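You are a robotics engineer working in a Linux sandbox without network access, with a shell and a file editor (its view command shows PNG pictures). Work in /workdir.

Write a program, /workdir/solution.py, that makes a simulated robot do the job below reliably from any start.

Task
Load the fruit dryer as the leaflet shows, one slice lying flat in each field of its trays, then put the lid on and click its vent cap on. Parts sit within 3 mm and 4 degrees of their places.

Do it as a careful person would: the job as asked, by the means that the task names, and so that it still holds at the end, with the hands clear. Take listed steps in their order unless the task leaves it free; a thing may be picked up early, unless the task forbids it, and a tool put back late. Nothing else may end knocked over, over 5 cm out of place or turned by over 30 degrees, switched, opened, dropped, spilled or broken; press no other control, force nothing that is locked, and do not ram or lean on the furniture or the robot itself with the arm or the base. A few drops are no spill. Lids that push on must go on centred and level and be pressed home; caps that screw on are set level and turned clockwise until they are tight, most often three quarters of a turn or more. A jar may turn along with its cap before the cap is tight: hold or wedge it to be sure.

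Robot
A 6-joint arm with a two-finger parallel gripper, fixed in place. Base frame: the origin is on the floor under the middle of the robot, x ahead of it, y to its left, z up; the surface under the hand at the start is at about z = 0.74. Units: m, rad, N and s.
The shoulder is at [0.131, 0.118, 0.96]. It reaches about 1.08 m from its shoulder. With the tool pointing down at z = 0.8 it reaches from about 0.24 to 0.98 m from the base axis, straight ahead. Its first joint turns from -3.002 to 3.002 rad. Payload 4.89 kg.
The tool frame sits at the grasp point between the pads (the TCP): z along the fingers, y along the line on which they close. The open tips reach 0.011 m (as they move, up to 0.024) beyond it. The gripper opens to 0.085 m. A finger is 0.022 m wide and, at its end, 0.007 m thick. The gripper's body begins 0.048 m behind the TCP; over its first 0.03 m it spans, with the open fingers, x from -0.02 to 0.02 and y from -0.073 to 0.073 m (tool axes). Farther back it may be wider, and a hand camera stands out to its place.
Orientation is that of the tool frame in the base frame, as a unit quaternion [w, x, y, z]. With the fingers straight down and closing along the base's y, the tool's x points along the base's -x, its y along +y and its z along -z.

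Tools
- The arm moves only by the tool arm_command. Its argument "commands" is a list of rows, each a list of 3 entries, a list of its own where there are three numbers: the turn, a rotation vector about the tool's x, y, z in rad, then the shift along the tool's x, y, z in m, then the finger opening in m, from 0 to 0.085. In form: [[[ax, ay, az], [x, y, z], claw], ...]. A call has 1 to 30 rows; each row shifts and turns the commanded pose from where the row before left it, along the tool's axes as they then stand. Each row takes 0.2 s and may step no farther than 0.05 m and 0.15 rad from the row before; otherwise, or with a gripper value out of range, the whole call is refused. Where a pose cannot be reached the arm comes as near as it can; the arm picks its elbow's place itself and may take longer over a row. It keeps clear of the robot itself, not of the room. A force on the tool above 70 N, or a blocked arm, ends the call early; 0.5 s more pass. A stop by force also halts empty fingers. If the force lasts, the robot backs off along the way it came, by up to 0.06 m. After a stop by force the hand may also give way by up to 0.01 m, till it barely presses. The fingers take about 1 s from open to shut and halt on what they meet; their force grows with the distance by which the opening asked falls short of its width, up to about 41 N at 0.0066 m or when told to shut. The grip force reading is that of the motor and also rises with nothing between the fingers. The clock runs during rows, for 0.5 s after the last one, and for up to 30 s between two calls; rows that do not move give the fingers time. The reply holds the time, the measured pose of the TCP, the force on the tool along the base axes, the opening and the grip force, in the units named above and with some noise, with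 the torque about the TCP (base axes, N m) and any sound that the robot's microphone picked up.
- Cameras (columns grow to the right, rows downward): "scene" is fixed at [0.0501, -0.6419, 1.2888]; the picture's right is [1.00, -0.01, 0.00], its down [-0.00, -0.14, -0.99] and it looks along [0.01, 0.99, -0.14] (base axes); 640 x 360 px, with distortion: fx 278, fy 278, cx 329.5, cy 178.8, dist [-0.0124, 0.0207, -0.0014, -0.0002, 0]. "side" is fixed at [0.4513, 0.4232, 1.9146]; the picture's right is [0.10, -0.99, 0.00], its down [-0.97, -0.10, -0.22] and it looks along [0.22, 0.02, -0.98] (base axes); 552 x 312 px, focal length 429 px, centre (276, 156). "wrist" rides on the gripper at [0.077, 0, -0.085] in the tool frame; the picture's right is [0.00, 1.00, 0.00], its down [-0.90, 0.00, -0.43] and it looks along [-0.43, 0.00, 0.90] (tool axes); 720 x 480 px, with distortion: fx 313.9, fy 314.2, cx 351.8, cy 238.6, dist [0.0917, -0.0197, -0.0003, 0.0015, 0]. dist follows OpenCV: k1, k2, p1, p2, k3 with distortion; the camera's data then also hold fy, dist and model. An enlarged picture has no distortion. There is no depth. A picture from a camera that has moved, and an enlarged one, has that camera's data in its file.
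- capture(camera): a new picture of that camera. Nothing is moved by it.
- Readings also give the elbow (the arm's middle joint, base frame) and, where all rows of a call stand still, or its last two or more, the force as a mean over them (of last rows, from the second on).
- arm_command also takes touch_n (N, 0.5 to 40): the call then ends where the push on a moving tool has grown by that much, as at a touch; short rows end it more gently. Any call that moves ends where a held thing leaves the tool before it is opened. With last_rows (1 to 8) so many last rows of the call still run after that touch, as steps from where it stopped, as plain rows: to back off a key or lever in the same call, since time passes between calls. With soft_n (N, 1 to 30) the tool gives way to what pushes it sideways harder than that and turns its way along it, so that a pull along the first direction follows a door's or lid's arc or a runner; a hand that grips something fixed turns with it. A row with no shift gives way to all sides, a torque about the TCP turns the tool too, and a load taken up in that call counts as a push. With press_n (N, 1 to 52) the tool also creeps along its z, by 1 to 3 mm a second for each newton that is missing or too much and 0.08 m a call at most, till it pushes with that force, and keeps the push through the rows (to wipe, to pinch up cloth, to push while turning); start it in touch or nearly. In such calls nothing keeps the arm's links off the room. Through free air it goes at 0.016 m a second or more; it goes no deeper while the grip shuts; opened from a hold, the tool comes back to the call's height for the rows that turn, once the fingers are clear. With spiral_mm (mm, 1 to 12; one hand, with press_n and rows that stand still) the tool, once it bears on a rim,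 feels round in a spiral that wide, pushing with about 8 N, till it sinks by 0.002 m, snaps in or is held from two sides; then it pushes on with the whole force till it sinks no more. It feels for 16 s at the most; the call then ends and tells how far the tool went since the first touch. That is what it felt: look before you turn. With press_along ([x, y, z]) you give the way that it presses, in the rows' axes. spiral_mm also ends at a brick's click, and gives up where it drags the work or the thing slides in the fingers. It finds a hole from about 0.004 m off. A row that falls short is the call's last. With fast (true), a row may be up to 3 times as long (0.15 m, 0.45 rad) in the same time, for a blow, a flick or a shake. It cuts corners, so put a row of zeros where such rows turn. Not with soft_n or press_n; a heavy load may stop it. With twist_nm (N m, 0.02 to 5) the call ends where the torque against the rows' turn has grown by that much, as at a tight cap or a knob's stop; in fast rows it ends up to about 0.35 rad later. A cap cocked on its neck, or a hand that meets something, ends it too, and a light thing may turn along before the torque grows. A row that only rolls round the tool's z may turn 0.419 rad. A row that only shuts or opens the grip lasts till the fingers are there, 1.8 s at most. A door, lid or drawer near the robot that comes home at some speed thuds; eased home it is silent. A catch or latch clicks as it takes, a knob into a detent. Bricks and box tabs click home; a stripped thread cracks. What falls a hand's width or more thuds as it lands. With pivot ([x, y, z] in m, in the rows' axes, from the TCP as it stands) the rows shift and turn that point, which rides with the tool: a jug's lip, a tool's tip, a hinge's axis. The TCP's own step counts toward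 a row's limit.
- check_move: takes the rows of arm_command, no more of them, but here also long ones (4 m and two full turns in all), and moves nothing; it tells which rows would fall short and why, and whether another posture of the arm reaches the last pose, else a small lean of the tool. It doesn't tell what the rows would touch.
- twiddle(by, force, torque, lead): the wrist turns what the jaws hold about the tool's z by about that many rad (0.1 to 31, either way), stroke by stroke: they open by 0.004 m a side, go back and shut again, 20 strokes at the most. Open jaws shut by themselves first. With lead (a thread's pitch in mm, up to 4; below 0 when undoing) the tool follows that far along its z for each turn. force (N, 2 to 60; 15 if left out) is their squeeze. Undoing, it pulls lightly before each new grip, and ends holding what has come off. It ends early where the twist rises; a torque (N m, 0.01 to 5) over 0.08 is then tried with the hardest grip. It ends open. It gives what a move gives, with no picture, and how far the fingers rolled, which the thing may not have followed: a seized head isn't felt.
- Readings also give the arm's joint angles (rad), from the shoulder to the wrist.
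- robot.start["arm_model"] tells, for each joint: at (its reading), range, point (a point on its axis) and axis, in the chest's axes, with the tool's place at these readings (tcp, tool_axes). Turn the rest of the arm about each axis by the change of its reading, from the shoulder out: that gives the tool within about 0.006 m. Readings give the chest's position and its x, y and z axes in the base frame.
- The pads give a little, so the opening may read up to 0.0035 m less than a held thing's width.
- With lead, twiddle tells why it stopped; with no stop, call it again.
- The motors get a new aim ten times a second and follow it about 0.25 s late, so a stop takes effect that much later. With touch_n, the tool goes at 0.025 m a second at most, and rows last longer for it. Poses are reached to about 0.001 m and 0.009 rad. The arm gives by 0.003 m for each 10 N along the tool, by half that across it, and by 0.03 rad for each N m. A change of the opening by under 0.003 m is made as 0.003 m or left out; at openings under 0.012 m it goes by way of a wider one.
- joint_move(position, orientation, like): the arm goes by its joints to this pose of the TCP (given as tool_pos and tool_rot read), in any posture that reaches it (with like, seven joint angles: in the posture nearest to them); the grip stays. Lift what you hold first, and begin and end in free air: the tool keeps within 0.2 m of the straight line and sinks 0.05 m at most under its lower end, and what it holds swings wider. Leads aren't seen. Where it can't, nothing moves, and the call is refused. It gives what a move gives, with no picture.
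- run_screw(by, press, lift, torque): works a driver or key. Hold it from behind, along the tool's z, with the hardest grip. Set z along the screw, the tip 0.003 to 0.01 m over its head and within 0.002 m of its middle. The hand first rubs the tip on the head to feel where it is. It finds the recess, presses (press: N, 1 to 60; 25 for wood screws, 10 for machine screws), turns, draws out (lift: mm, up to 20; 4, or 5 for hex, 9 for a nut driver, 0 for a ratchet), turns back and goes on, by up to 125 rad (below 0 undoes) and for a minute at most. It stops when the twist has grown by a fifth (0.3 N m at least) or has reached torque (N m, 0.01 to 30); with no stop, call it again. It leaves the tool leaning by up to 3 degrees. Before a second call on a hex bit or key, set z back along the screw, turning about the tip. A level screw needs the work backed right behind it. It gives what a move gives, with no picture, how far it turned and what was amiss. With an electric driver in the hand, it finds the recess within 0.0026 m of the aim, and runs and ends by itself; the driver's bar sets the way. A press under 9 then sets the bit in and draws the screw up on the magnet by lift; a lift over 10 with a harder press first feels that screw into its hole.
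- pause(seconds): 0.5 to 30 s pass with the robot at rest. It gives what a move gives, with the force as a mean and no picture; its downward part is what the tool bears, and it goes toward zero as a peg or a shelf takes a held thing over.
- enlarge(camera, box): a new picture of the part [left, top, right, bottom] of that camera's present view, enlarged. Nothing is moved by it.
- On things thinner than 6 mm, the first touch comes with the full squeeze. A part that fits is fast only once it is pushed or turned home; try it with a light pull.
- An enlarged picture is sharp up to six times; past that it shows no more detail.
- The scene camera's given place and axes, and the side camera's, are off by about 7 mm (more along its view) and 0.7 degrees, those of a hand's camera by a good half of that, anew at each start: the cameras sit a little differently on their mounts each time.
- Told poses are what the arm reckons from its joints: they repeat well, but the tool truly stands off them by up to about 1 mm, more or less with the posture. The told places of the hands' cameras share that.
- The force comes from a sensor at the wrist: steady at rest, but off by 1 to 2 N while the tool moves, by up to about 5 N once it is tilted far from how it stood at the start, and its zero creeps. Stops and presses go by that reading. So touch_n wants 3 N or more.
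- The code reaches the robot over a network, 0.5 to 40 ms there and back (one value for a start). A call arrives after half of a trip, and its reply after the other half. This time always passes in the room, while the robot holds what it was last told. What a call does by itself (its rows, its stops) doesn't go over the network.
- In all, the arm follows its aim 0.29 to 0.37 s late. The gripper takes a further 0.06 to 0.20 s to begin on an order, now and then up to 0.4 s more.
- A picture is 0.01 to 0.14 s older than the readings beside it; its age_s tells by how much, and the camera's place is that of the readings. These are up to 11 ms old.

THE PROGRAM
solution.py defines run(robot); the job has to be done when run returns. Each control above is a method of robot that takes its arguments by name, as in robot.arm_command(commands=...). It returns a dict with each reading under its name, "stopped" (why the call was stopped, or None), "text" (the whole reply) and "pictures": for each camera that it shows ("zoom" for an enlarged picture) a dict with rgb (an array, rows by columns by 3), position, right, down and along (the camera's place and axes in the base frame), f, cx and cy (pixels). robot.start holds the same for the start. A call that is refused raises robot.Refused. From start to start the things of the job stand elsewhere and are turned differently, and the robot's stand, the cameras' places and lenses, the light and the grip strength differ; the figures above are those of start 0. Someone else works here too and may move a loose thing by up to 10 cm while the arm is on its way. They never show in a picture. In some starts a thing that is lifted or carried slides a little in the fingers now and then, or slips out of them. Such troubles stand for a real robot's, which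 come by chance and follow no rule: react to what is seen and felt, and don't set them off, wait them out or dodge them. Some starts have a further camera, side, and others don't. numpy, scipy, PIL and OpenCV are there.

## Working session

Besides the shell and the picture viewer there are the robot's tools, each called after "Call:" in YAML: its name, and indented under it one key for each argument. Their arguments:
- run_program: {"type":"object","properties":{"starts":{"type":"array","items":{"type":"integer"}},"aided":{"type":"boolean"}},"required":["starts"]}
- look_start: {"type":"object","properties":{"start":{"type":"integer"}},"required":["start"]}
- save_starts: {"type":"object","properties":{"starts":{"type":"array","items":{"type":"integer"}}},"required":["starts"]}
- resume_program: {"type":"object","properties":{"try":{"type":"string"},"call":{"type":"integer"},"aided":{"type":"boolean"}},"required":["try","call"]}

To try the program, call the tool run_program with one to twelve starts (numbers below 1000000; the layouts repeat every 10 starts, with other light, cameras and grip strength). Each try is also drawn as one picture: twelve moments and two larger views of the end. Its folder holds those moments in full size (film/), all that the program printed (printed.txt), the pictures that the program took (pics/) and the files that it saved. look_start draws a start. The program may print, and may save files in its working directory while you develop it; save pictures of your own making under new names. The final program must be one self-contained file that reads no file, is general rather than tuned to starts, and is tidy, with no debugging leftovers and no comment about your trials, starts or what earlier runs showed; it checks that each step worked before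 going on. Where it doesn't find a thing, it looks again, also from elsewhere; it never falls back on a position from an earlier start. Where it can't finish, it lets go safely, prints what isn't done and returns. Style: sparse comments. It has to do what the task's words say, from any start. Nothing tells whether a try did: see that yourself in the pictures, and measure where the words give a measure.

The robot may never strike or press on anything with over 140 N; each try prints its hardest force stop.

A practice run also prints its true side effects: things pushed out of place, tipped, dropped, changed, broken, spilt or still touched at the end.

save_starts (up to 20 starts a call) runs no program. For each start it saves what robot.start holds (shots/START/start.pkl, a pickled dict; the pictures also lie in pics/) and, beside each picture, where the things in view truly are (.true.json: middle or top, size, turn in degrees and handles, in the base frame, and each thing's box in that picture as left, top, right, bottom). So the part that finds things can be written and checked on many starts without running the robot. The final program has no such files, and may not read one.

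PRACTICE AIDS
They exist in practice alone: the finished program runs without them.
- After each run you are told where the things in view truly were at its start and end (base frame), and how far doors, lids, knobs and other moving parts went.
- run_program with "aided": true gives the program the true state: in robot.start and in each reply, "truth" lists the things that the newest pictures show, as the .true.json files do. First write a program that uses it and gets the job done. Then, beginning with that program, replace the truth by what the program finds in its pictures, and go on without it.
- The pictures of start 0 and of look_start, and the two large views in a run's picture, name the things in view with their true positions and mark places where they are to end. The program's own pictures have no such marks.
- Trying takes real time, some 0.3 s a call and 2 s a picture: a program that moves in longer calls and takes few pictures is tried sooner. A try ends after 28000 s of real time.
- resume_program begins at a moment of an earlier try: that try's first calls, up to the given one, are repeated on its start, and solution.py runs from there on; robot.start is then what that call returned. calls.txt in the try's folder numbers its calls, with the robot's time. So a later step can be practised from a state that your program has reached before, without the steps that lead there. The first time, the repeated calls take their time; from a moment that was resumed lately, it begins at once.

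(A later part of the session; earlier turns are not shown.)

```bash
cd /workdir; cat src/a_geo.py src/c_arm.py src/d_things.py
```

```text
"""Loads the fruit dryer as its leaflet shows, by the hand camera and by touch.

A part's frame lies in the middle of its underside, x along its long side.
The dryer's y points away from its knob. Poses are 4 x 4 matrices.
"""
from collections import Counter, namedtuple
from copy import copy
from itertools import groupby, product

import cv2
import numpy as np
from scipy.ndimage import gaussian_filter1d
from scipy.spatial.transform import Rotation

HALF_LENGTH, HALF_WIDTH = 0.118, 0.082
BASE_HEIGHT, TRAY_PITCH, LIP = 0.058, 0.028, 0.005
FLOOR, RIB_TOP, SPINE_TOP = 0.009, 0.014, 0.026
RIB_AT, SLAT_PITCH, SPINE_WIDTH, WALL_WIDTH = 0.037, 0.00925, 0.005, 0.007
FRAME_TOP, GLASS_TOP, NECK_TOP, NECK_RADIUS, NECK_BORE = 0.016, 0.018, 0.036, 0.014, 0.011
CAP_RADIUS, CAP_HEIGHT = 0.019, 0.020
BOARD_HEIGHT, SLICE_HEIGHT = 0.012, 0.010
SLICE_RADIUS = {'pineapple': 0.029, 'orange': 0.028, 'kiwi': 0.023}

BACK_ROW = [(x, 0.039) for x in (-0.074, 0.0, 0.074)]
FRONT_ROW = [(x, -0.039) for x in (-0.074, 0.0, 0.074)]
LEAFLET = [
    dict.fromkeys(BACK_ROW + FRONT_ROW, 'pineapple'),
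    {**dict.fromkeys(BACK_ROW, 'orange'), **dict.fromkeys(FRONT_ROW, 'kiwi')},
]

OPEN = 0.085
UP = np.array([0.0, 0.0, 1.0])


class Mishap(Exception):
    """A step went wrong; it may be tried again after a new look."""


# ---------------------------------------------------------------- geometry

def frame(position, rotation=np.eye(3)):
    pose = np.eye(4)
    pose[:3, :3], pose[:3, 3] = rotation, position
    return pose


def turn(vector):
    return cv2.Rodrigues(np.asarray(vector, float))[0]


def turn_vector(rotation):
    return Rotation.from_matrix(rotation).as_rotvec()


def level(position, yaw=0.0):
    return frame(position, turn(yaw * UP))


def carry(pose, points):
    return np.asarray(points) @ pose[:3, :3].T + pose[:3, 3]


def carry_all(poses, points):
    return np.einsum('nij,mj->nmi', poses[:, :3, :3], points, optimize=True) + poses[:, None, :3, 3]


def shifted(pose, shift):
    return frame(pose[:3, 3] + shift, pose[:3, :3])


def altered(pose, change):
    return frame(pose[:3, 3] + change[:3], turn(change[3:6]) @ pose[:3, :3])


def change_to(goal, pose):
    return np.r_[goal[:3, 3] - pose[:3, 3], turn_vector(goal[:3, :3] @ pose[:3, :3].T)]


def raised(pose, height):
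    return shifted(pose, height * UP)


def at_height(pose, z):
    return raised(pose, z - pose[2, 3])


def heading(angle):
    return np.array([np.cos(angle), np.sin(angle), 0.0])


def wrap(angle, period=2 * np.pi):
    return (angle + period / 2) % period - period / 2


def yaw_of(pose):
    return np.arctan2(pose[1, 0], pose[0, 0])


def bearing_of(pose):
    return np.arctan2(pose[1, 3], pose[0, 3])


def range_of(pose):
    return np.hypot(*pose[:2, 3])


def tilt_of(pose):
    return np.arccos(np.clip(pose[2, 2], -1, 1))


def apart(a, b):
    return np.hypot(*(a[:2, 3] - b[:2, 3]))


def alike(pose, other):
    """Of the two ways to read a half-turn symmetric part, the one nearer to other."""
    return pose if pose[:3, 0] @ other[:3, 0] >= 0 else pose @ level((0, 0, 0), np.pi)


def rings(radii, heights, count=24):
    return np.array([r * heading(a) + z * UP for z in heights for r in radii
                     for a in np.arange(count) * 2 * np.pi / count])


def pointing(yaw, lean=0.0):
    """Fingers down, the camera looking along yaw, the tips leaning that way too."""
    return turn(yaw * UP) @ turn([0, -lean, 0]) @ np.diag([-1.0, 1.0, -1.0])


def tip_length(width):
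    return np.interp(width, [0.007, 0.025, 0.0464, 0.0585, 0.0665, 0.085],
                     [0.0235, 0.0232, 0.021, 0.0189, 0.0168, 0.0102])


def hand_hulls(width):
    """Convex pieces of the fingers and the palm, in the tool frame."""
    inner, tip = width / 2, tip_length(width)
    pieces = [
        [(0.011, inner, inner + 0.0065, tip), (0.011, inner, inner + 0.0065, tip - 0.038)],
        [(0.0075, inner, inner + 0.012, tip - 0.004), (0.0075, inner, inner + 0.014, tip - 0.036)],
        [(0.019, inner - 0.001, inner + 0.016, tip - 0.038),
         (0.019, inner - 0.004, inner + 0.037, tip - 0.048),
         (0.019, 0.008, 0.066 + inner / 6, -0.075)],
        [(0.030, 0.0, 0.036, -0.066), (0.038, 0.0, 0.066, -0.1)],
    ]
    return [np.array([(sx * x, side * y, z) for x, near, far, z in piece
                      for y in (near, far) for sx in (-1, 1)])
            for piece in pieces for side in (-1, 1)]


def hand_points(width):
    camera = np.array(list(product((0.05, 0.105), (-0.025, 0.025), (-0.065, -0.12))))
    points = [rings([0.046], np.linspace(-0.078, -0.2, 8))]
    for hull in hand_hulls(width) + [camera]:
        first, second = np.triu_indices(len(hull))
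        points += [hull[first] + share * (hull[second] - hull[first]) for share in (0, 1 / 3, 2 / 3)]
    return np.unique(np.vstack(points).round(4), axis=0)


Block = namedtuple('Block', 'pose half_x half_y height corner', defaults=[0.0])


def clearance(points, blocks):
    """The least distance from the points to the blocks; negative inside one."""
    least = np.inf
    for block in blocks:
        local = carry(np.linalg.inv(block.pose), points)
        out = np.abs(local[:, :2]) - (block.half_x, block.half_y) + block.corner
        beside = np.hypot(*np.maximum(out, 0).T) + np.minimum(out.max(1), 0) - block.corner
        least = min(least, np.maximum(beside, local[:, 2] - block.height).min())
    return least


def part_block(pose, height):
    return Block(pose, HALF_LENGTH, HALF_WIDTH, height, 0.008)


def round_block(pose, radius, height):
    return Block(pose, radius, radius, height, radius)


def tray_blocks(pose):
    rim, wall = TRAY_PITCH + LIP, WALL_WIDTH / 2
    blocks = [part_block(pose, FLOOR), Block(pose, HALF_LENGTH, SPINE_WIDTH / 2, SPINE_TOP)]
    for side in (-1, 1):
        blocks += [Block(pose @ level((side * (HALF_LENGTH - wall), 0, 0)), wall, HALF_WIDTH, rim),
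                   Block(pose @ level((0, side * (HALF_WIDTH - wall), 0)), HALF_LENGTH, wall, rim),
                   Block(pose @ level((side * RIB_AT, 0, 0)), 0.0015, HALF_WIDTH, RIB_TOP)]
    return blocks


def top_of(block):
    return block.pose[2, 3] + block.height


class Relief:
    """A map of the heights of the table and of the blocks on it, each widened by a margin."""

    CELL, CELLS = 0.002, 1500

    def __init__(self, table, blocks, margin=0.0):
        self.map = np.full((self.CELLS, self.CELLS), table, np.float32)
        ways = rings([1.0], [0.0], 32) @ turn(0.1 * UP)
        for block in sorted(blocks, key=top_of):
            corners = np.sign(ways) * (block.half_x - block.corner, block.half_y - block.corner, 0)
            rim = carry(block.pose, corners + (block.corner + margin) * ways)
            cv2.fillConvexPoly(self.map, self.cells(rim), float(top_of(block)))

    def cells(self, points):
        return np.clip(points[..., :2] / self.CELL + self.CELLS / 2 + 0.5, 0, self.CELLS - 1).astype(np.int32)

    def depth(self, points):
        """How far the points lie under the surface."""
        cells = self.cells(points)
        return self.map[cells[..., 1], cells[..., 0]] - points[..., 2]

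    def hides(self, points, eye):
        sight = (eye - points) / np.maximum(eye[2] - points[..., 2:], 0.1)
        return np.any([self.depth(points + rise * sight) > 0 for rise in (0.012, 0.03, 0.06)], axis=0)


# ---------------------------------------------------------------- the arm

FIRST_JOINT = np.array([0.06, 0.0, 0.0])
SIDE_STEP, ARM_LENGTH, WRIST_LINK, HAND_LENGTH = 0.1333, 0.805, 0.0997, 0.2422
ROLL_LIMIT = 2.98
TOUCH = 4.0


def still(opening):
    return [[0, 0, 0], [0, 0, 0], float(opening)]


class Arm:
    """Straight moves of the tool, with the latest readings."""

    def __init__(self, robot):
        self.robot, self.reply = robot, robot.start
        self.aim, self.opening = self.pose, min(self.width, OPEN)
        self.shoulder = robot.start['chest position'] + FIRST_JOINT
        self.heard_snap = False

    @property
    def pose(self):
        return tool_pose(self.reply)

    @property
    def width(self):
        return self.reply['width']

    @property
    def felt_slip(self):
        return 'left the tool' in (self.reply['stopped'] or '')

    def posture(self, pose):
        """How far the arm has to stretch for a pose, and how far its last joint rolls."""
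        wrist = pose[:3, 3] - HAND_LENGTH * pose[:3, 2] - self.shoulder
        swing = np.arctan2(wrist[1], wrist[0]) - np.arcsin(SIDE_STEP / max(np.hypot(*wrist[:2]), SIDE_STEP))
        side = heading(swing + np.pi / 2)
        link = np.cross(pose[:3, 2], side)
        link /= np.linalg.norm(link)
        stretch = np.linalg.norm(wrist - SIDE_STEP * side - WRIST_LINK * link)
        return stretch, np.arctan2(link @ pose[:3, 1], -link @ pose[:3, 0])

    def reaches(self, *poses):
        return all(0.25 < stretch < ARM_LENGTH and abs(roll) < ROLL_LIMIT
                   for stretch, roll in map(self.posture, poses))

    def drawn_in(self, pose):
        for _ in range(30):
            if self.posture(pose)[0] > ARM_LENGTH:
                pose = shifted(pose, -0.005 * heading(bearing_of(pose)))
        return pose

    def line(self, start, goal, step):
        """The poses after the start up to the goal, rolling the way that the last joint can go."""
        roll = self.posture(goal)[1] - self.posture(start)[1]
        roll = UP * roll * (abs(roll) > 2)
        change = change_to(goal @ frame((0, 0, 0), turn(-roll)), start)
        angle = np.linalg.norm(change[3:]) + np.linalg.norm(roll)
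        count = int(max(np.linalg.norm(change[:3]) / step, angle / 0.14)) + 1
        return [altered(start, change * share) @ frame((0, 0, 0), turn(roll * share))
                for share in np.arange(1, count + 1) / count]

    def command(self, rows, **options):
        self.reply = self.robot.arm_command(commands=rows, **options)
        self.heard_snap |= 'heard: snap' in self.reply['text']

    def move(self, *goals, step=0.045, **options):
        """Goes through the goals, by one length of step or one for each. Tells whether it got there."""
        poses = [self.aim]
        for goal, length in zip(goals, np.broadcast_to(step, len(goals))):
            poses += self.line(poses[-1], goal, length) + [goal] * int(length > 0.02)
        steps = [np.linalg.inv(before) @ after for before, after in zip(poses, poses[1:])]
        rows = [[turn_vector(s[:3, :3]).tolist(), s[:3, 3].tolist(), float(self.opening)] for s in steps]
        for first in range(0, len(rows), 30):
            self.command(rows[first:first + 30], **options)
            if self.reply['stopped']:
                self.aim = self.pose
                return False
        error = change_to(self.pose, goals[-1])
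        if np.linalg.norm(error * (1, 1, 1, 0.15, 0.15, 0.15)) > 0.01:
            self.aim = self.pose
            return False
        self.aim = altered(goals[-1], 0.3 * error)
        return True

    def travel(self, goal, height):
        """Up to the height, across, and down to the goal."""
        path = [self.drawn_in(at_height(pose, max(height, pose[2, 3]))) for pose in (self.aim, goal)] + [goal]
        path = [pose for before, pose in zip([self.aim] + path, path)
                if np.abs(change_to(pose, before)).max() > 1e-4]
        if path and not self.move(*path):
            raise Mishap(f'a move was cut short: {self.reply["stopped"] or "out of reach"}')

    def lower(self, goal, beyond=0.0):
        """Down to the goal, or that far beyond it, until a touch. Tells the height left over."""
        height = self.aim[2, 3] - goal[2, 3]
        stages = [(raised(goal, rise), 0.005) for rise in (height - 0.01, 0.007) if 0.007 <= rise < height]
        goals, steps = zip(*stages, (raised(goal, -beyond), 0.0012 if beyond else 0.002))
        self.move(*goals, step=steps, touch_n=TOUCH)
        return self.pose[2, 3] - goal[2, 3]

    def lift(self, height):
        self.move(self.drawn_in(raised(self.aim, height)), step=0.01 if height < 0.05 else 0.02)

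    def feel_in(self, force):
        """Presses down, circling, until what the hand holds sinks onto its seat."""
        self.command([still(self.opening)] * 3, press_n=force, press_along=(-self.pose[2, :3]).tolist(), spiral_mm=4)
        self.aim = self.pose

    def grip(self, *openings):
        self.opening = openings[-1]
        self.command([still(each) for each in openings])
        if self.reply['stopped']:
            self.rest()

    def grip_softly(self, opening):
        """Closes by steps and lets the jaws come to rest. Tells whether they meet anything."""
        self.grip(opening + 0.0062, opening + 0.0031, opening, opening, opening)
        for _ in range(3):
            if self.reply['gripper_force'] > 9:
                self.rest()
        return self.reply['gripper_force'] > 0.4 or self.width > opening + 0.0005

    def rest(self):
        self.reply = self.robot.pause(seconds=1.0)
        self.aim = self.pose


# ---------------------------------------------------------------- the loose things

# outline: edges to scan for; edges: to fit; floor and contact: the heights that the finger
# tips stay above and that the pads aim at; thickness: between the pads; play: the gap a side.
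Kind = namedtuple('Kind', 'outline edges height radius floor contact thickness play')
KINDS = {
    'tray': Kind(TRAY_RIM, TRAY, TRAY_PITCH + LIP, None, FLOOR + 0.0015, 0.019, SPINE_WIDTH, 0.012),
    'lid': Kind(LID_FRAME, LID, GLASS_TOP, None, GLASS_TOP + 0.0005, 0.028, 2 * NECK_RADIUS, 0.009),
    'cap': Kind(CAP, CAP, CAP_HEIGHT, CAP_RADIUS, 0.0, 0.012, 2 * CAP_RADIUS, 0.009),
    **{fruit: Kind(SLICE_OUTLINES[fruit], SLICES[fruit], SLICE_HEIGHT, radius,
                   0.0012, 0.007, 2 * radius - 0.0028, 0.0075)
       for fruit, radius in SLICE_RADIUS.items()},
}


def blocks_of(kind, pose):
    if kind == 'tray':
        return tray_blocks(pose)
    if kind == 'lid':
        return [part_block(pose, GLASS_TOP), round_block(pose, NECK_RADIUS, NECK_TOP)]
    return [round_block(pose, KINDS[kind].radius, KINDS[kind].height)]


def body_of(kind):
    """Points on those faces of a thing that may come to bear on something."""
    shape = KINDS[kind]
    if shape.radius:
        return np.vstack([rings([shape.radius], (0, shape.height), 16), rings([shape.radius / 2], [0], 6)])
    return np.array(list(product(np.linspace(-1, 1, 9) * (HALF_LENGTH - 0.002),
                                 np.linspace(-1, 1, 7) * (HALF_WIDTH - 0.002), [0])))


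def measure(view, kind, guess, leeway, reach=0.006, squeezed=False):
    """The pose of a thing of this kind near the guess, or None if there is none."""
    if KINDS[kind].radius:
        leeway = leeway * (1, 1, 1, 1, 1, 0.001)
    if kind == 'tray':
        view = view.without_fruit()
    fits = [fit(view, KINDS[kind].edges * np.r_[1, narrowed, [1] * 10], guess, leeway, reach)
            for narrowed in ((0.99, 0.96) if squeezed else (1,))]
    found = max(fits, key=lambda each: each.support)
    if kind == 'tray' and found.support > 0.25:
        slip = max(range(-3, 4), key=lambda k: in_step(view, found.pose @ level((k * SLAT_PITCH, 0, 0))) - 0.2 * bool(k))
        if slip:
            found = fit(view, TRAY, found.pose @ level((slip * SLAT_PITCH, 0, 0)), leeway, 0.003)
        if in_step(view, found.pose) < 0.6:
            return None
        if found.support > 0.3 and slatted(view, found.pose) > 0.85:
            return found.pose
    if found.support < (0.6 if kind not in SLICES else 0.68 if squeezed else 0.5) or found.spread > 0.003:
        return None
    if kind in SLICES and not has_flesh(view, kind, found.pose):
        return None
    if kind == 'cap' and teal(view.colour(carry(found.pose, rings((0.012, 0.016), [CAP_HEIGHT])))) < 0.4:
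        return None
    return found.pose
```

```bash
cd /workdir; cat src/f_bench.py; cat dv.py t33.py x_drop.py x_skip.py dbg.py
```

```text
# ---------------------------------------------------------------- the table

CAMERA_AT = np.array([0.077, 0.0, -0.085])
GAZE = np.array([-0.2, 0.0, 0.98])
ANY_YAW = np.arange(0, np.pi, 0.05)


class Bench:
    """Where the hand camera has last seen the dryer and the loose things."""

    def __init__(self, robot, arm):
        self.robot, self.arm = robot, arm
        self.mount, self.balance = np.eye(4), np.ones(3)
        self.table, self.base = 0.74, None
        self.stack, self.laid, self.board = [], [], []
        self.loose = {kind: [] for kind in KINDS}
        self.homes = {kind: [] for kind in KINDS}
        self.askew = 0.0

    def seat(self, number):
        """The pose of the part that lies on that many others above the base."""
        return raised(self.base, BASE_HEIGHT + number * TRAY_PITCH)

    @property
    def top(self):
        return self.seat(len(self.stack) - 1)

    def field(self, place):
        return self.top @ level((*place, FLOOR))

    @property
    def cruise(self):
        """A height at which the tool, and what it holds, clears everything."""
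        return self.table + BASE_HEIGHT + LIP + len(self.stack) * TRAY_PITCH + 0.055

    def blocks(self):
        blocks = [part_block(self.base, BASE_HEIGHT + (len(self.stack) - 1) * TRAY_PITCH)]
        blocks += blocks_of(self.stack[-1], self.top) if self.stack else [part_block(self.base, BASE_HEIGHT + LIP)]
        return blocks + self.board + [block for kind, pose in self.things() for block in blocks_of(kind, pose)]

    def blocks_above(self, pose):
        return [block for block in self.blocks() if top_of(block) > pose[2, 3] + 0.005]

    def things(self):
        return self.laid + [(kind, pose) for kind, poses in self.loose.items() for pose in poses]

    def relief(self, margin=0.0):
        return Relief(self.table, self.blocks(), margin)

    def on_stack(self, pose, margin=0.0):
        return clearance(pose[None, :3, 3] * (1, 1, 0), [part_block(self.base, 0)]) < margin

    def lies_free(self, kind, pose):
        """Whether a thing lies flat on the table, or a slice on the board, with room to take it."""
        grounds = [self.table] + [top_of(block) for block in self.board if kind in SLICES]
        room = clearance(carry(pose, body_of(kind)), self.blocks_above(pose))
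        return (tilt_of(pose) < (0.12 if KINDS[kind].radius else 0.04)
                and min(abs(pose[2, 3] - ground) for ground in grounds) < 0.004
                and room > (0.005 if KINDS[kind].radius else -0.003))

    def capture(self):
        return {**self.arm.reply, **self.robot.capture(camera='wrist')}

    def look(self):
        return View(self.capture(), self.mount, self.balance)

    def go_to_see(self, point, distance, yaw=0.0, lean=0.0):
        for lean in np.arange(lean, 1.0, 0.05):
            rotation = pointing(yaw + self.askew, lean)
            pose = frame(point - rotation @ (distance * GAZE + CAMERA_AT), rotation)
            if self.arm.reaches(pose):
                break
        self.arm.travel(self.arm.drawn_in(pose), self.cruise)

    def look_at(self, point, distance, yaw=0.0):
        self.go_to_see(point, distance, yaw)
        return self.look()

    def sweep(self):
        """Views of the table all round the robot, those near the dryer first."""
        spots = [(0.8, 0.5), (0.6, 0.25), (0.62, 0.85), (0.92, 0.9), (0.9, 0.15), (0.62, -0.35), (0.9, -0.35)]
        for radius, bearing in spots if self.base is None else spots[:5]:
            yield self.look_at(radius * heading(bearing) + self.table * UP, 0.42, bearing)

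    def facing(self):
        """The yaw at which the camera looks across the dryer, away from the robot."""
        bearing = bearing_of(self.base)
        return bearing + wrap(yaw_of(self.base) + np.pi / 2 - bearing, np.pi)

    def base_in(self, view):
        score, place = view.scan(GRILLE, self.table, count=1)[0]
        if score > 0.6:
            return view.scan(BASE, self.table, ANY_YAW, place[:3, 3], 0.008, count=1)[0][1]
        return None

    def find_base(self):
        self.base = None
        for view in self.sweep():
            self.base = self.base_in(view)
            if self.base is not None:
                return self.calibrate()
        raise Mishap('the dryer is not in sight')

    def calibrate(self):
        """Fits the camera's place on the hand, and the base, to views from several sides."""
        replies, facing = [], self.facing()
        for aside, distance, yaw, lean in ((0, 0.19, 1.3, 0), (0.16, 0.27, 0, 0), (0, 0.26, 0, 0.35),
                                           (-0.16, 0.27, 0, 0), (0, 0.19, -1.3, 0), (0, 0.19, 0, 0), (0, 0.3, 0, 0)):
            self.go_to_see(self.seat(0)[:3, 3] + aside * heading(facing + np.pi / 2), distance, facing + yaw, lean)
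            replies.append(self.capture())
        views = [View(reply, np.eye(4), self.balance) for reply in replies]
        fits = [fit(view, BASE, self.base, np.array([0.01, 0.01, 0.006, 0.02, 0.02, 0.04]), 0.014) for view in views]
        if min(found.support for found in fits) < 0.6:
            raise Mishap('the dryer is not where it was')
        traces = [view.trace(BASE, found.pose, 0.0012)[0] for view, found in zip(views, fits)]

        def misfits(values):
            mount, base = altered(np.eye(4), values[:6]), altered(self.base, values[6:])
            return [view.misfit(trace, base, view.told @ mount) for view, trace in zip(views, traces)]

        leeway = np.r_[[0.005] * 3, [0.015] * 3, [0.02] * 3, 0.0005, 0.0005, 0.1]
        values, _ = solve(lambda values: np.concatenate(misfits(values)), np.zeros(12), leeway, (30, 10, 3, 1, 1, 1))
        if max(np.median(np.abs(errors)) for errors in misfits(values)) > 0.9:
            raise Mishap('the views of the dryer disagree')
        self.mount, self.table = altered(np.eye(4), values[:6]), self.table + values[8]
        self.base = level(self.base[:3, 3] + values[6:9], yaw_of(self.base) + values[11])
        plate = views[-1].colour(carry(self.base, outline(0.016, BASE_HEIGHT, ANY)[:, :3]))
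        grey = np.median(plate, axis=0)
        self.balance = self.balance * grey.mean() / grey
        self.find_knob([View(reply, self.mount, self.balance) for reply in replies])

    def find_knob(self, views):
        front = np.array(list(product(np.arange(-0.1, 0.1, 0.003), [-HALF_WIDTH - 0.008], np.arange(0.012, 0.05, 0.003))))
        sides = [self.base, self.base @ level((0, 0, 0), np.pi)]
        shares = [max(teal(view.colour(carry(side, front))) for view in views
                      if carry(np.linalg.inv(side), view.pose[:3, 3])[1] < 0.2) for side in sides]
        if max(shares) < 0.01:
            raise Mishap('the knob of the dryer is not in sight')
        self.base = sides[np.argmax(shares)]

    def follow_stack(self, view, anywhere=True):
        """Measures the dryer anew by its topmost part. Tells whether the view shows it."""
        kind = self.stack[-1] if self.stack else None
        rise = self.top[2, 3] - self.table if kind else 0.0

        def check(guess):
            if kind:
                return measure(view, kind, guess, LYING)
            found = fit(view, BASE, guess, LYING, 0.0031)
            return found.pose if found.support > 0.7 else None

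        pose = check(raised(self.base, rise))
        if pose is None and anywhere:
            guess = view.scan(KINDS[kind].outline, self.table + rise, ANY_YAW, self.base[:3, 3], 0.16, 1)[0][1] \
                if kind else self.base_in(view)
            pose = None if guess is None else check(alike(guess, self.base))
        if pose is not None:
            self.base = level((*pose[:2, 3], self.table), yaw_of(pose))
        return pose is not None

    def view_stack(self):
        """A view from above that shows the dryer where it now stands."""
        self.arm.opening = OPEN
        for distance, yaw in ((0.24, 0), (0.36, 0), (0.24, 0), (0.3, 0.7), (0.24, 0), (0.3, -0.7), (0.24, 0)):
            before = self.base
            view = self.look_at(raised(self.seat(len(self.stack)), LIP)[:3, 3], distance, self.facing() + yaw)
            if self.follow_stack(view) and apart(before, self.base) < 0.02 and distance < 0.3:
                return view
        raise Mishap('the dryer is not where it was')

    def note(self, view, kind):
        """Brings the loose things of a kind up to date with a view, and lists those in it."""
        round_one, found = KINDS[kind].radius, []
        spacing = 0.03 if round_one else 0.14
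        places = view.scan(KINDS[kind].outline, self.table + BOARD_HEIGHT * (kind in SLICES),
                           (0.0,) if round_one else ANY_YAW, count=10 if round_one else 4)
        for score, guess in places:
            if score < (0.25 if round_one else 0.3) or kind == 'lid' and roughness(view, guess) > 1.3:
                continue
            pose = measure(view, kind, guess, LYING)
            if kind == 'tray' and pose is not None and slatted(view, pose) < 0.8:
                continue
            if pose is not None and not self.on_stack(pose) and all(apart(pose, other) > spacing for other in found):
                found.append(pose)
        self.loose[kind] = found + [old for old in self.loose[kind] if all(apart(old, new) > spacing for new in found)]
        return found

    def forget(self, kind, pose):
        self.loose[kind] = [other for other in self.loose[kind] if apart(other, pose) > 0.02]

    def survey(self):
        for view in self.sweep():
            for kind in KINDS:
                self.note(view, kind)
        self.homes = {kind: self.homes[kind] or list(self.loose[kind]) for kind in KINDS}
        self.board = [Block(level((*home[:2, 3], self.table), yaw_of(self.base)), 0.045, 0.045, BOARD_HEIGHT, 0.01)
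                      for fruit in SLICES for home in self.homes[fruit]]

    def hint(self, kind):
        """Where a loose thing of this kind was last seen, the nearest to the robot; None if nowhere."""
        if not self.loose[kind]:
            self.survey()
        return min(self.loose[kind], key=range_of, default=None)

    def note_laid(self, view):
        """Finds the kind and pose of each slice that lies in the topmost tray."""
        known, self.laid = self.laid, []
        for fruit in SLICES:
            for score, guess in view.scan(SLICE_OUTLINES[fruit], self.top[2, 3] + FLOOR,
                                          around=self.base[:3, 3], within=0.13, count=8):
                if score > 0.25 and self.on_stack(guess):
                    pose = measure(view, fruit, guess, LYING)
                    if pose is not None and all(apart(pose, other) > 0.01 for _, other in self.laid):
                        self.laid.append((fruit, pose))
        self.laid += [(fruit, pose) for fruit, pose in known
                      if has_flesh(view, fruit, pose) and all(apart(pose, other) > 0.02 for _, other in self.laid)]

    def views_round(self, pose, distance):
        point = np.r_[pose[:2, 3], self.table + (self.cruise - self.table) * 0.3]
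        for yaw, lean in ((1.3, 0.3), (0, 0.3), (-1.3, 0.3), (0, -0.2)):
            self.go_to_see(point, distance, bearing_of(pose) + yaw, lean)
            yield self.look()

    def find_stray(self, kind, near):
        """The pose, however it is tilted, of a thing that was lost near there."""
        def hunt(views, around):
            return Hunt(list(views), kind, self.things(), self.relief(-0.002)).run(around)

        distance, enough = (0.33, 0.5) if KINDS[kind].radius else (0.42, 0.42)
        for swept in (False, True):
            found, score = hunt(self.sweep() if swept else self.views_round(near, distance), near)
            if swept or score > 0.15 and apart(found, near) > 0.1:
                found, score = hunt(self.views_round(found, 0.33), found)
            if score > enough:
                return found
        raise Mishap(f'the {kind} is not in sight')

import pickle,time,glob,json,sys
from core import *
import core
np.set_printoptions(precision=4,suppress=True,linewidth=200)
def xview(run,n,mount=None):
    d=pickle.load(open(f'runs/{run}/x_{n}.pkl','rb')); r=dict(d['read']); r['pictures']={'wrist':d['pic']}
    for k in ('tool_pos','tool_rot','width'):
        if k not in r: r[k]=d['last'][k]
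    if mount is None: c=np.load('c0.npy'); mount=frame(c[:3],turn(c[3:6]))
    return View(r,mount,np.ones(3))
def draw(v,items=(),k=1):
    im=np.clip(v.rgb*255*1.2,0,255).astype(np.uint8).copy()
    im[cv2.morphologyEx(v.clear,cv2.MORPH_GRADIENT,np.ones((2,2)))>0]=(0,120,255)
    im=cv2.resize(im,None,fx=k,fy=k,interpolation=cv2.INTER_CUBIC)
    for model,pose in items:
        for p in v.project(carry(pose,model[:,:3])): cv2.circle(im,tuple(((p+.5)*k-.5).round().astype(int)),0,(255,0,0),-1)
        t,_=v.trace(model,pose,0.0012)
        for p,e in zip(t.pixels,v.misfit(t,pose)): cv2.circle(im,tuple(((p+.5)*k-.5).round().astype(int)),1,(0,255,0) if abs(e)<1 else (255,0,255),-1)
    return im
def sheet(ims,cols=2,w=720,out='v/a.png'):
    ims=[cv2.resize(i,(w,w*i.shape[0]//i.shape[1]),interpolation=cv2.INTER_AREA) for i in ims]
    while len(ims)%cols: ims.append(np.zeros_like(ims[0]))
    cv2.imwrite(out,np.vstack([np.hstack(ims[i:i+cols]) for i in range(0,len(ims),cols)])[...,::-1])
def ps(p): return f'[{p[0,3]:.4f} {p[1,3]:.4f} {p[2,3]:.4f} yaw {np.degrees(yaw_of(p)):.2f} tilt {np.degrees(tilt_of(p)):.2f}]'
def fs(f): return f'{ps(f.pose)} sup {f.support:.2f} sp {f.spread*1e3:.2f}'
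def rdir(run):
    run,_,s=str(run).partition('/')
    return glob.glob(f'runs/{int(run):03d}_start{s or "*"}')[0]
def reply(run,n):
    d=pickle.load(open(f'{rdir(run)}/p{n:03d}.pkl','rb')); p=d['pictures']['wrist']; p['rgb']=cv2.imdecode(p['rgb'],1); return d
def pview(run,n,mb=None):
    d=reply(run,n); m,b=mb or pickle.load(open(f'{rdir(run)}/m{n:03d}.pkl','rb'))
    v=View(d,m,b); v.truth=d.get('truth'); v.n=n; return v
def raw(run,n):
    im=reply(run,n)['pictures']['wrist']['rgb'].copy(); cv2.putText(im,f'{run}:{n}',(5,470),0,0.8,(255,255,0),2); return im
from dv import *
import sys,os
def load(f):
    h=pickle.load(open(f,'rb')); d=os.path.dirname(f); run=d[5:8]+'/'+d[14:]
    views=[pview(run,n) for n in h['ns']]; t,b,m=h['blocks']
    return h,views,Hunt(views,h['kind'],h['things'],Relief(t,[Block(*x) for x in b],m))
if __name__=='__main__':
  for f in sys.argv[1:]:
    h,views,H=load(f); t=time.process_time(); p,s=H.run(h['near'])
    T=[(x['centre'],x['tilt']) for v in views[-1:] for x in v.truth or [] if h['kind'] in x['name']]
    print(f[5:],h['kind'],ps(p),round(s,2),T[:2],round(time.process_time()-t))

# ---- practice drops
_P = dict(pineapple=0.0, orange=0.0, kiwi=0.0, tray=0.5, lid=0.7, cap=0.7)
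_MAX = dict(pineapple=3, orange=2, kiwi=2, tray=2, lid=2, cap=2)
_LATE = 0.15
_ARM = [None]; _CNT = {}
_RND = np.random.default_rng(int(_tm.time() * 1e6) % 2**31)
_carry_to = Hand.carry_to
def _ct(self, target):
    k = self.held
    if _RND.random() < _P[k] and _CNT.get(k, 0) < _MAX[k]:
        _CNT[k] = _CNT.get(k, 0) + 1; _ARM[0] = (k, self.arm.width)
    return _carry_to(self, target)
Hand.carry_to = _ct
_ga = _Spy.__getattr__
def _ga2(s, name):
    f = _ga(s, name)
    if name != 'arm_command' or _ARM[0] is None: return f
    def call(commands, **k):
        kind, w = _ARM[0]; _ARM[0] = None; n = len(commands); op = commands[0][2]
        i = int(_RND.uniform(_LATE, 1) * n) - 1
        rows = commands[:i] + [[a, b, w + 0.016] for a, b, _ in commands[i:i + 3]]
        rows = (rows + [[[0, 0, 0], [0, 0, 0], w + 0.016]] * 3)[:min(i + 4, 30)]
        _log('DROP', kind, i, n)
        r = f(commands=rows, **k)
        if not r['stopped']:
            r = f(commands=[[[0, 0, 0], [0, 0, 0], op]])
            r['stopped'] = 'the held thing left the tool'
        return r
    return call
_Spy.__getattr__ = _ga2
LEAFLET[:] = [{}, {}]
_P.update(tray=0.0, lid=0.9, cap=0.9); _MAX.update(lid=3, cap=3); _LATE = 0.45

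# ======== debugging wrapper
import pickle as _pk, time as _tm, functools as _ft, traceback as _tb
_LOG = open('log.txt', 'w')
def _ps(p):
    if isinstance(p, Fit): return f'{_ps(p.pose)} sup {p.support:.2f} sp {p.spread*1e3:.2f}'
    if isinstance(p, np.ndarray) and p.shape == (4, 4): return f'[{p[0,3]:.4f} {p[1,3]:.4f} {p[2,3]:.4f} y{np.degrees(yaw_of(p)):.1f} t{np.degrees(tilt_of(p)):.1f}]'
    if isinstance(p, np.ndarray): return str(p.round(4).tolist()) if p.size < 7 else '~'
    if isinstance(p, (list, tuple)): return '(' + ' '.join(map(_ps, p[:3])) + ')'
    if isinstance(p, (float, np.floating)): return f'{p:.4f}'
    if isinstance(p, View): return f'V{getattr(p, "n", "")}'
    if isinstance(p, (Job, Bench, Arm, Hand, Hunt, Relief, dict, np.random.Generator)) or callable(p) or hasattr(p, '__next__'): return ''
    return str(p)
_D = [0]; _N = dict(pic=0, call=0)
def _log(*a): print('  ' * _D[0] + ' '.join(map(str, a)), file=_LOG, flush=True)
def _wrap(f, enter=True):
    @_ft.wraps(f)
    def g(*a, **k):
        head = f.__name__ + ' ' + ' '.join(map(_ps, a))
        if enter: _log('>', head)
        _D[0] += 1
        try: r = f(*a, **k)
        except Exception as e:
            _D[0] -= 1; _log('!', f.__name__, repr(e)); raise
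        _D[0] -= 1
        if r is not None or not enter: _log('<', f.__name__ if enter else head, '=', _ps(r))
        return r
    return g
for _c, _skip in ((Job, ('postures', 'advance', 'field_posture', 'seated', 'nearest_field')), (Hand, ('roomiest', 'route', 'hover', 'carry_over', 'choose_grasp')), (Bench, ('seat', 'blocks', 'blocks_above', 'on_stack', 'capture', 'look', 'go_to_see', 'look_at', 'sweep', 'facing', 'forget', 'field', 'things', 'relief', 'views_round', 'hint', 'note'))):
    for _n, _f in list(vars(_c).items()):
        if callable(_f) and not _n.startswith('_') and _n not in _skip: setattr(_c, _n, _wrap(_f))
Arm.lower = _wrap(Arm.lower, False)
_fit = fit
def fit(view, model, guess, leeway, reach=0.006):
    r = _fit(view, model, guess, leeway, reach)
    if r.support > 0.35 or _D[0] < 4: _log('fit', _ps(view), len(model), _ps(guess), '->', _ps(r))
    return r
_hinit, _hrun = Hunt.__init__, Hunt.run
def _hi(self, views, kind, things, relief):
    _hinit(self, views, kind, things, relief); self.things = things
def _hr(self, near):
    t = _tm.process_time(); r = _hrun(self, near); ns = [v.n for v in self.views]
    m = np.array([self.marks(r[0][None], i) for i in range(len(ns))])[..., 0]
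    _pk.dump(dict(ns=ns, kind=self.kind, things=self.things, blocks=_B[0], near=near, found=r), open(f'h{ns[0]:03d}.pkl', 'wb'))
    c = carry(r[0], UP * {'tray': 0.0165, 'lid': 0.018}.get(self.kind, self.shape.height / 2))
    T = [(np.linalg.norm(x['centre'] - c), x['centre'], x['tilt']) for x in _T[0] if self.kind in x['name']]
    _log('HUNT', self.kind, ns, _ps(r[0]), r[1], 'marks', m.T.round(2).tolist(), 'truth', _ps(min(T)) if T else '', 'cpu', round(_tm.process_time() - t))
    return r
Hunt.__init__, Hunt.run = _hi, _hr
_B, _T = [None], [[]]
_rinit = Relief.__init__
def _ri(self, table, blocks, margin=0.0):
    _rinit(self, table, blocks, margin); _B[0] = (table, [tuple(b) for b in blocks], margin)
Relief.__init__ = _ri
_vinit = View.__init__
def _vi(self, reply, mount, balance):
    _vinit(self, reply, mount, balance); self.n = reply.get('n')
    _pk.dump((mount, balance), open(f'm{self.n:03d}.pkl', 'wb'))
View.__init__ = _vi
_KNOWN = ('time_s', 'tool_pos', 'tool_rot', 'ft_force', 'moment', 'width', 'gripper_force', 'joint angles', 'elbow', 'chest position', 'chest axes', 'joints allow', 'mean force')
class _Spy:
    def __init__(s, r): s.r = r; s.start = r.start; s.Refused = r.Refused; s.last = r.start; s.truth = {}
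    def __getattr__(s, name):
        def call(**k):
            r = getattr(s.r, name)(**k); _N['call'] += 1
            if name == 'capture':
                _N['pic'] += 1; r['n'] = _N['pic']; _T[0] = r.get('truth') or []
                d = {**{k: v for k, v in s.last.items() if k != 'pictures'}, **r}
                p = dict(d['pictures']['wrist']); p['rgb'] = cv2.imencode('.png', p['rgb'])[1]; d['pictures'] = {'wrist': p}
                _pk.dump(d, open(f'p{r["n"]:03d}.pkl', 'wb'))
                _log(f'#{_N["call"]} PIC {r["n"]}')
            else:
                s.last = r
                extra = [l for l in r['text'].split('\n') if not l.startswith(_KNOWN)]
                _log(f'#{_N["call"]} t{r["time_s"]} n{len(k.get("commands", []))}', r['tool_pos'], 'F', r['ft_force'], 'w', r['width'], r['gripper_force'], *[e[:110] for e in extra])
            return r
        return call
_run = run
def run(robot):
    t = _tm.time()
    try: _run(_Spy(robot))
    except Exception: _log(_tb.format_exc()); print(_tb.format_exc()[-600:])
    print('calls', _N, 'real', round(_tm.time() - t), 'cpu', round(_tm.process_time()))
```

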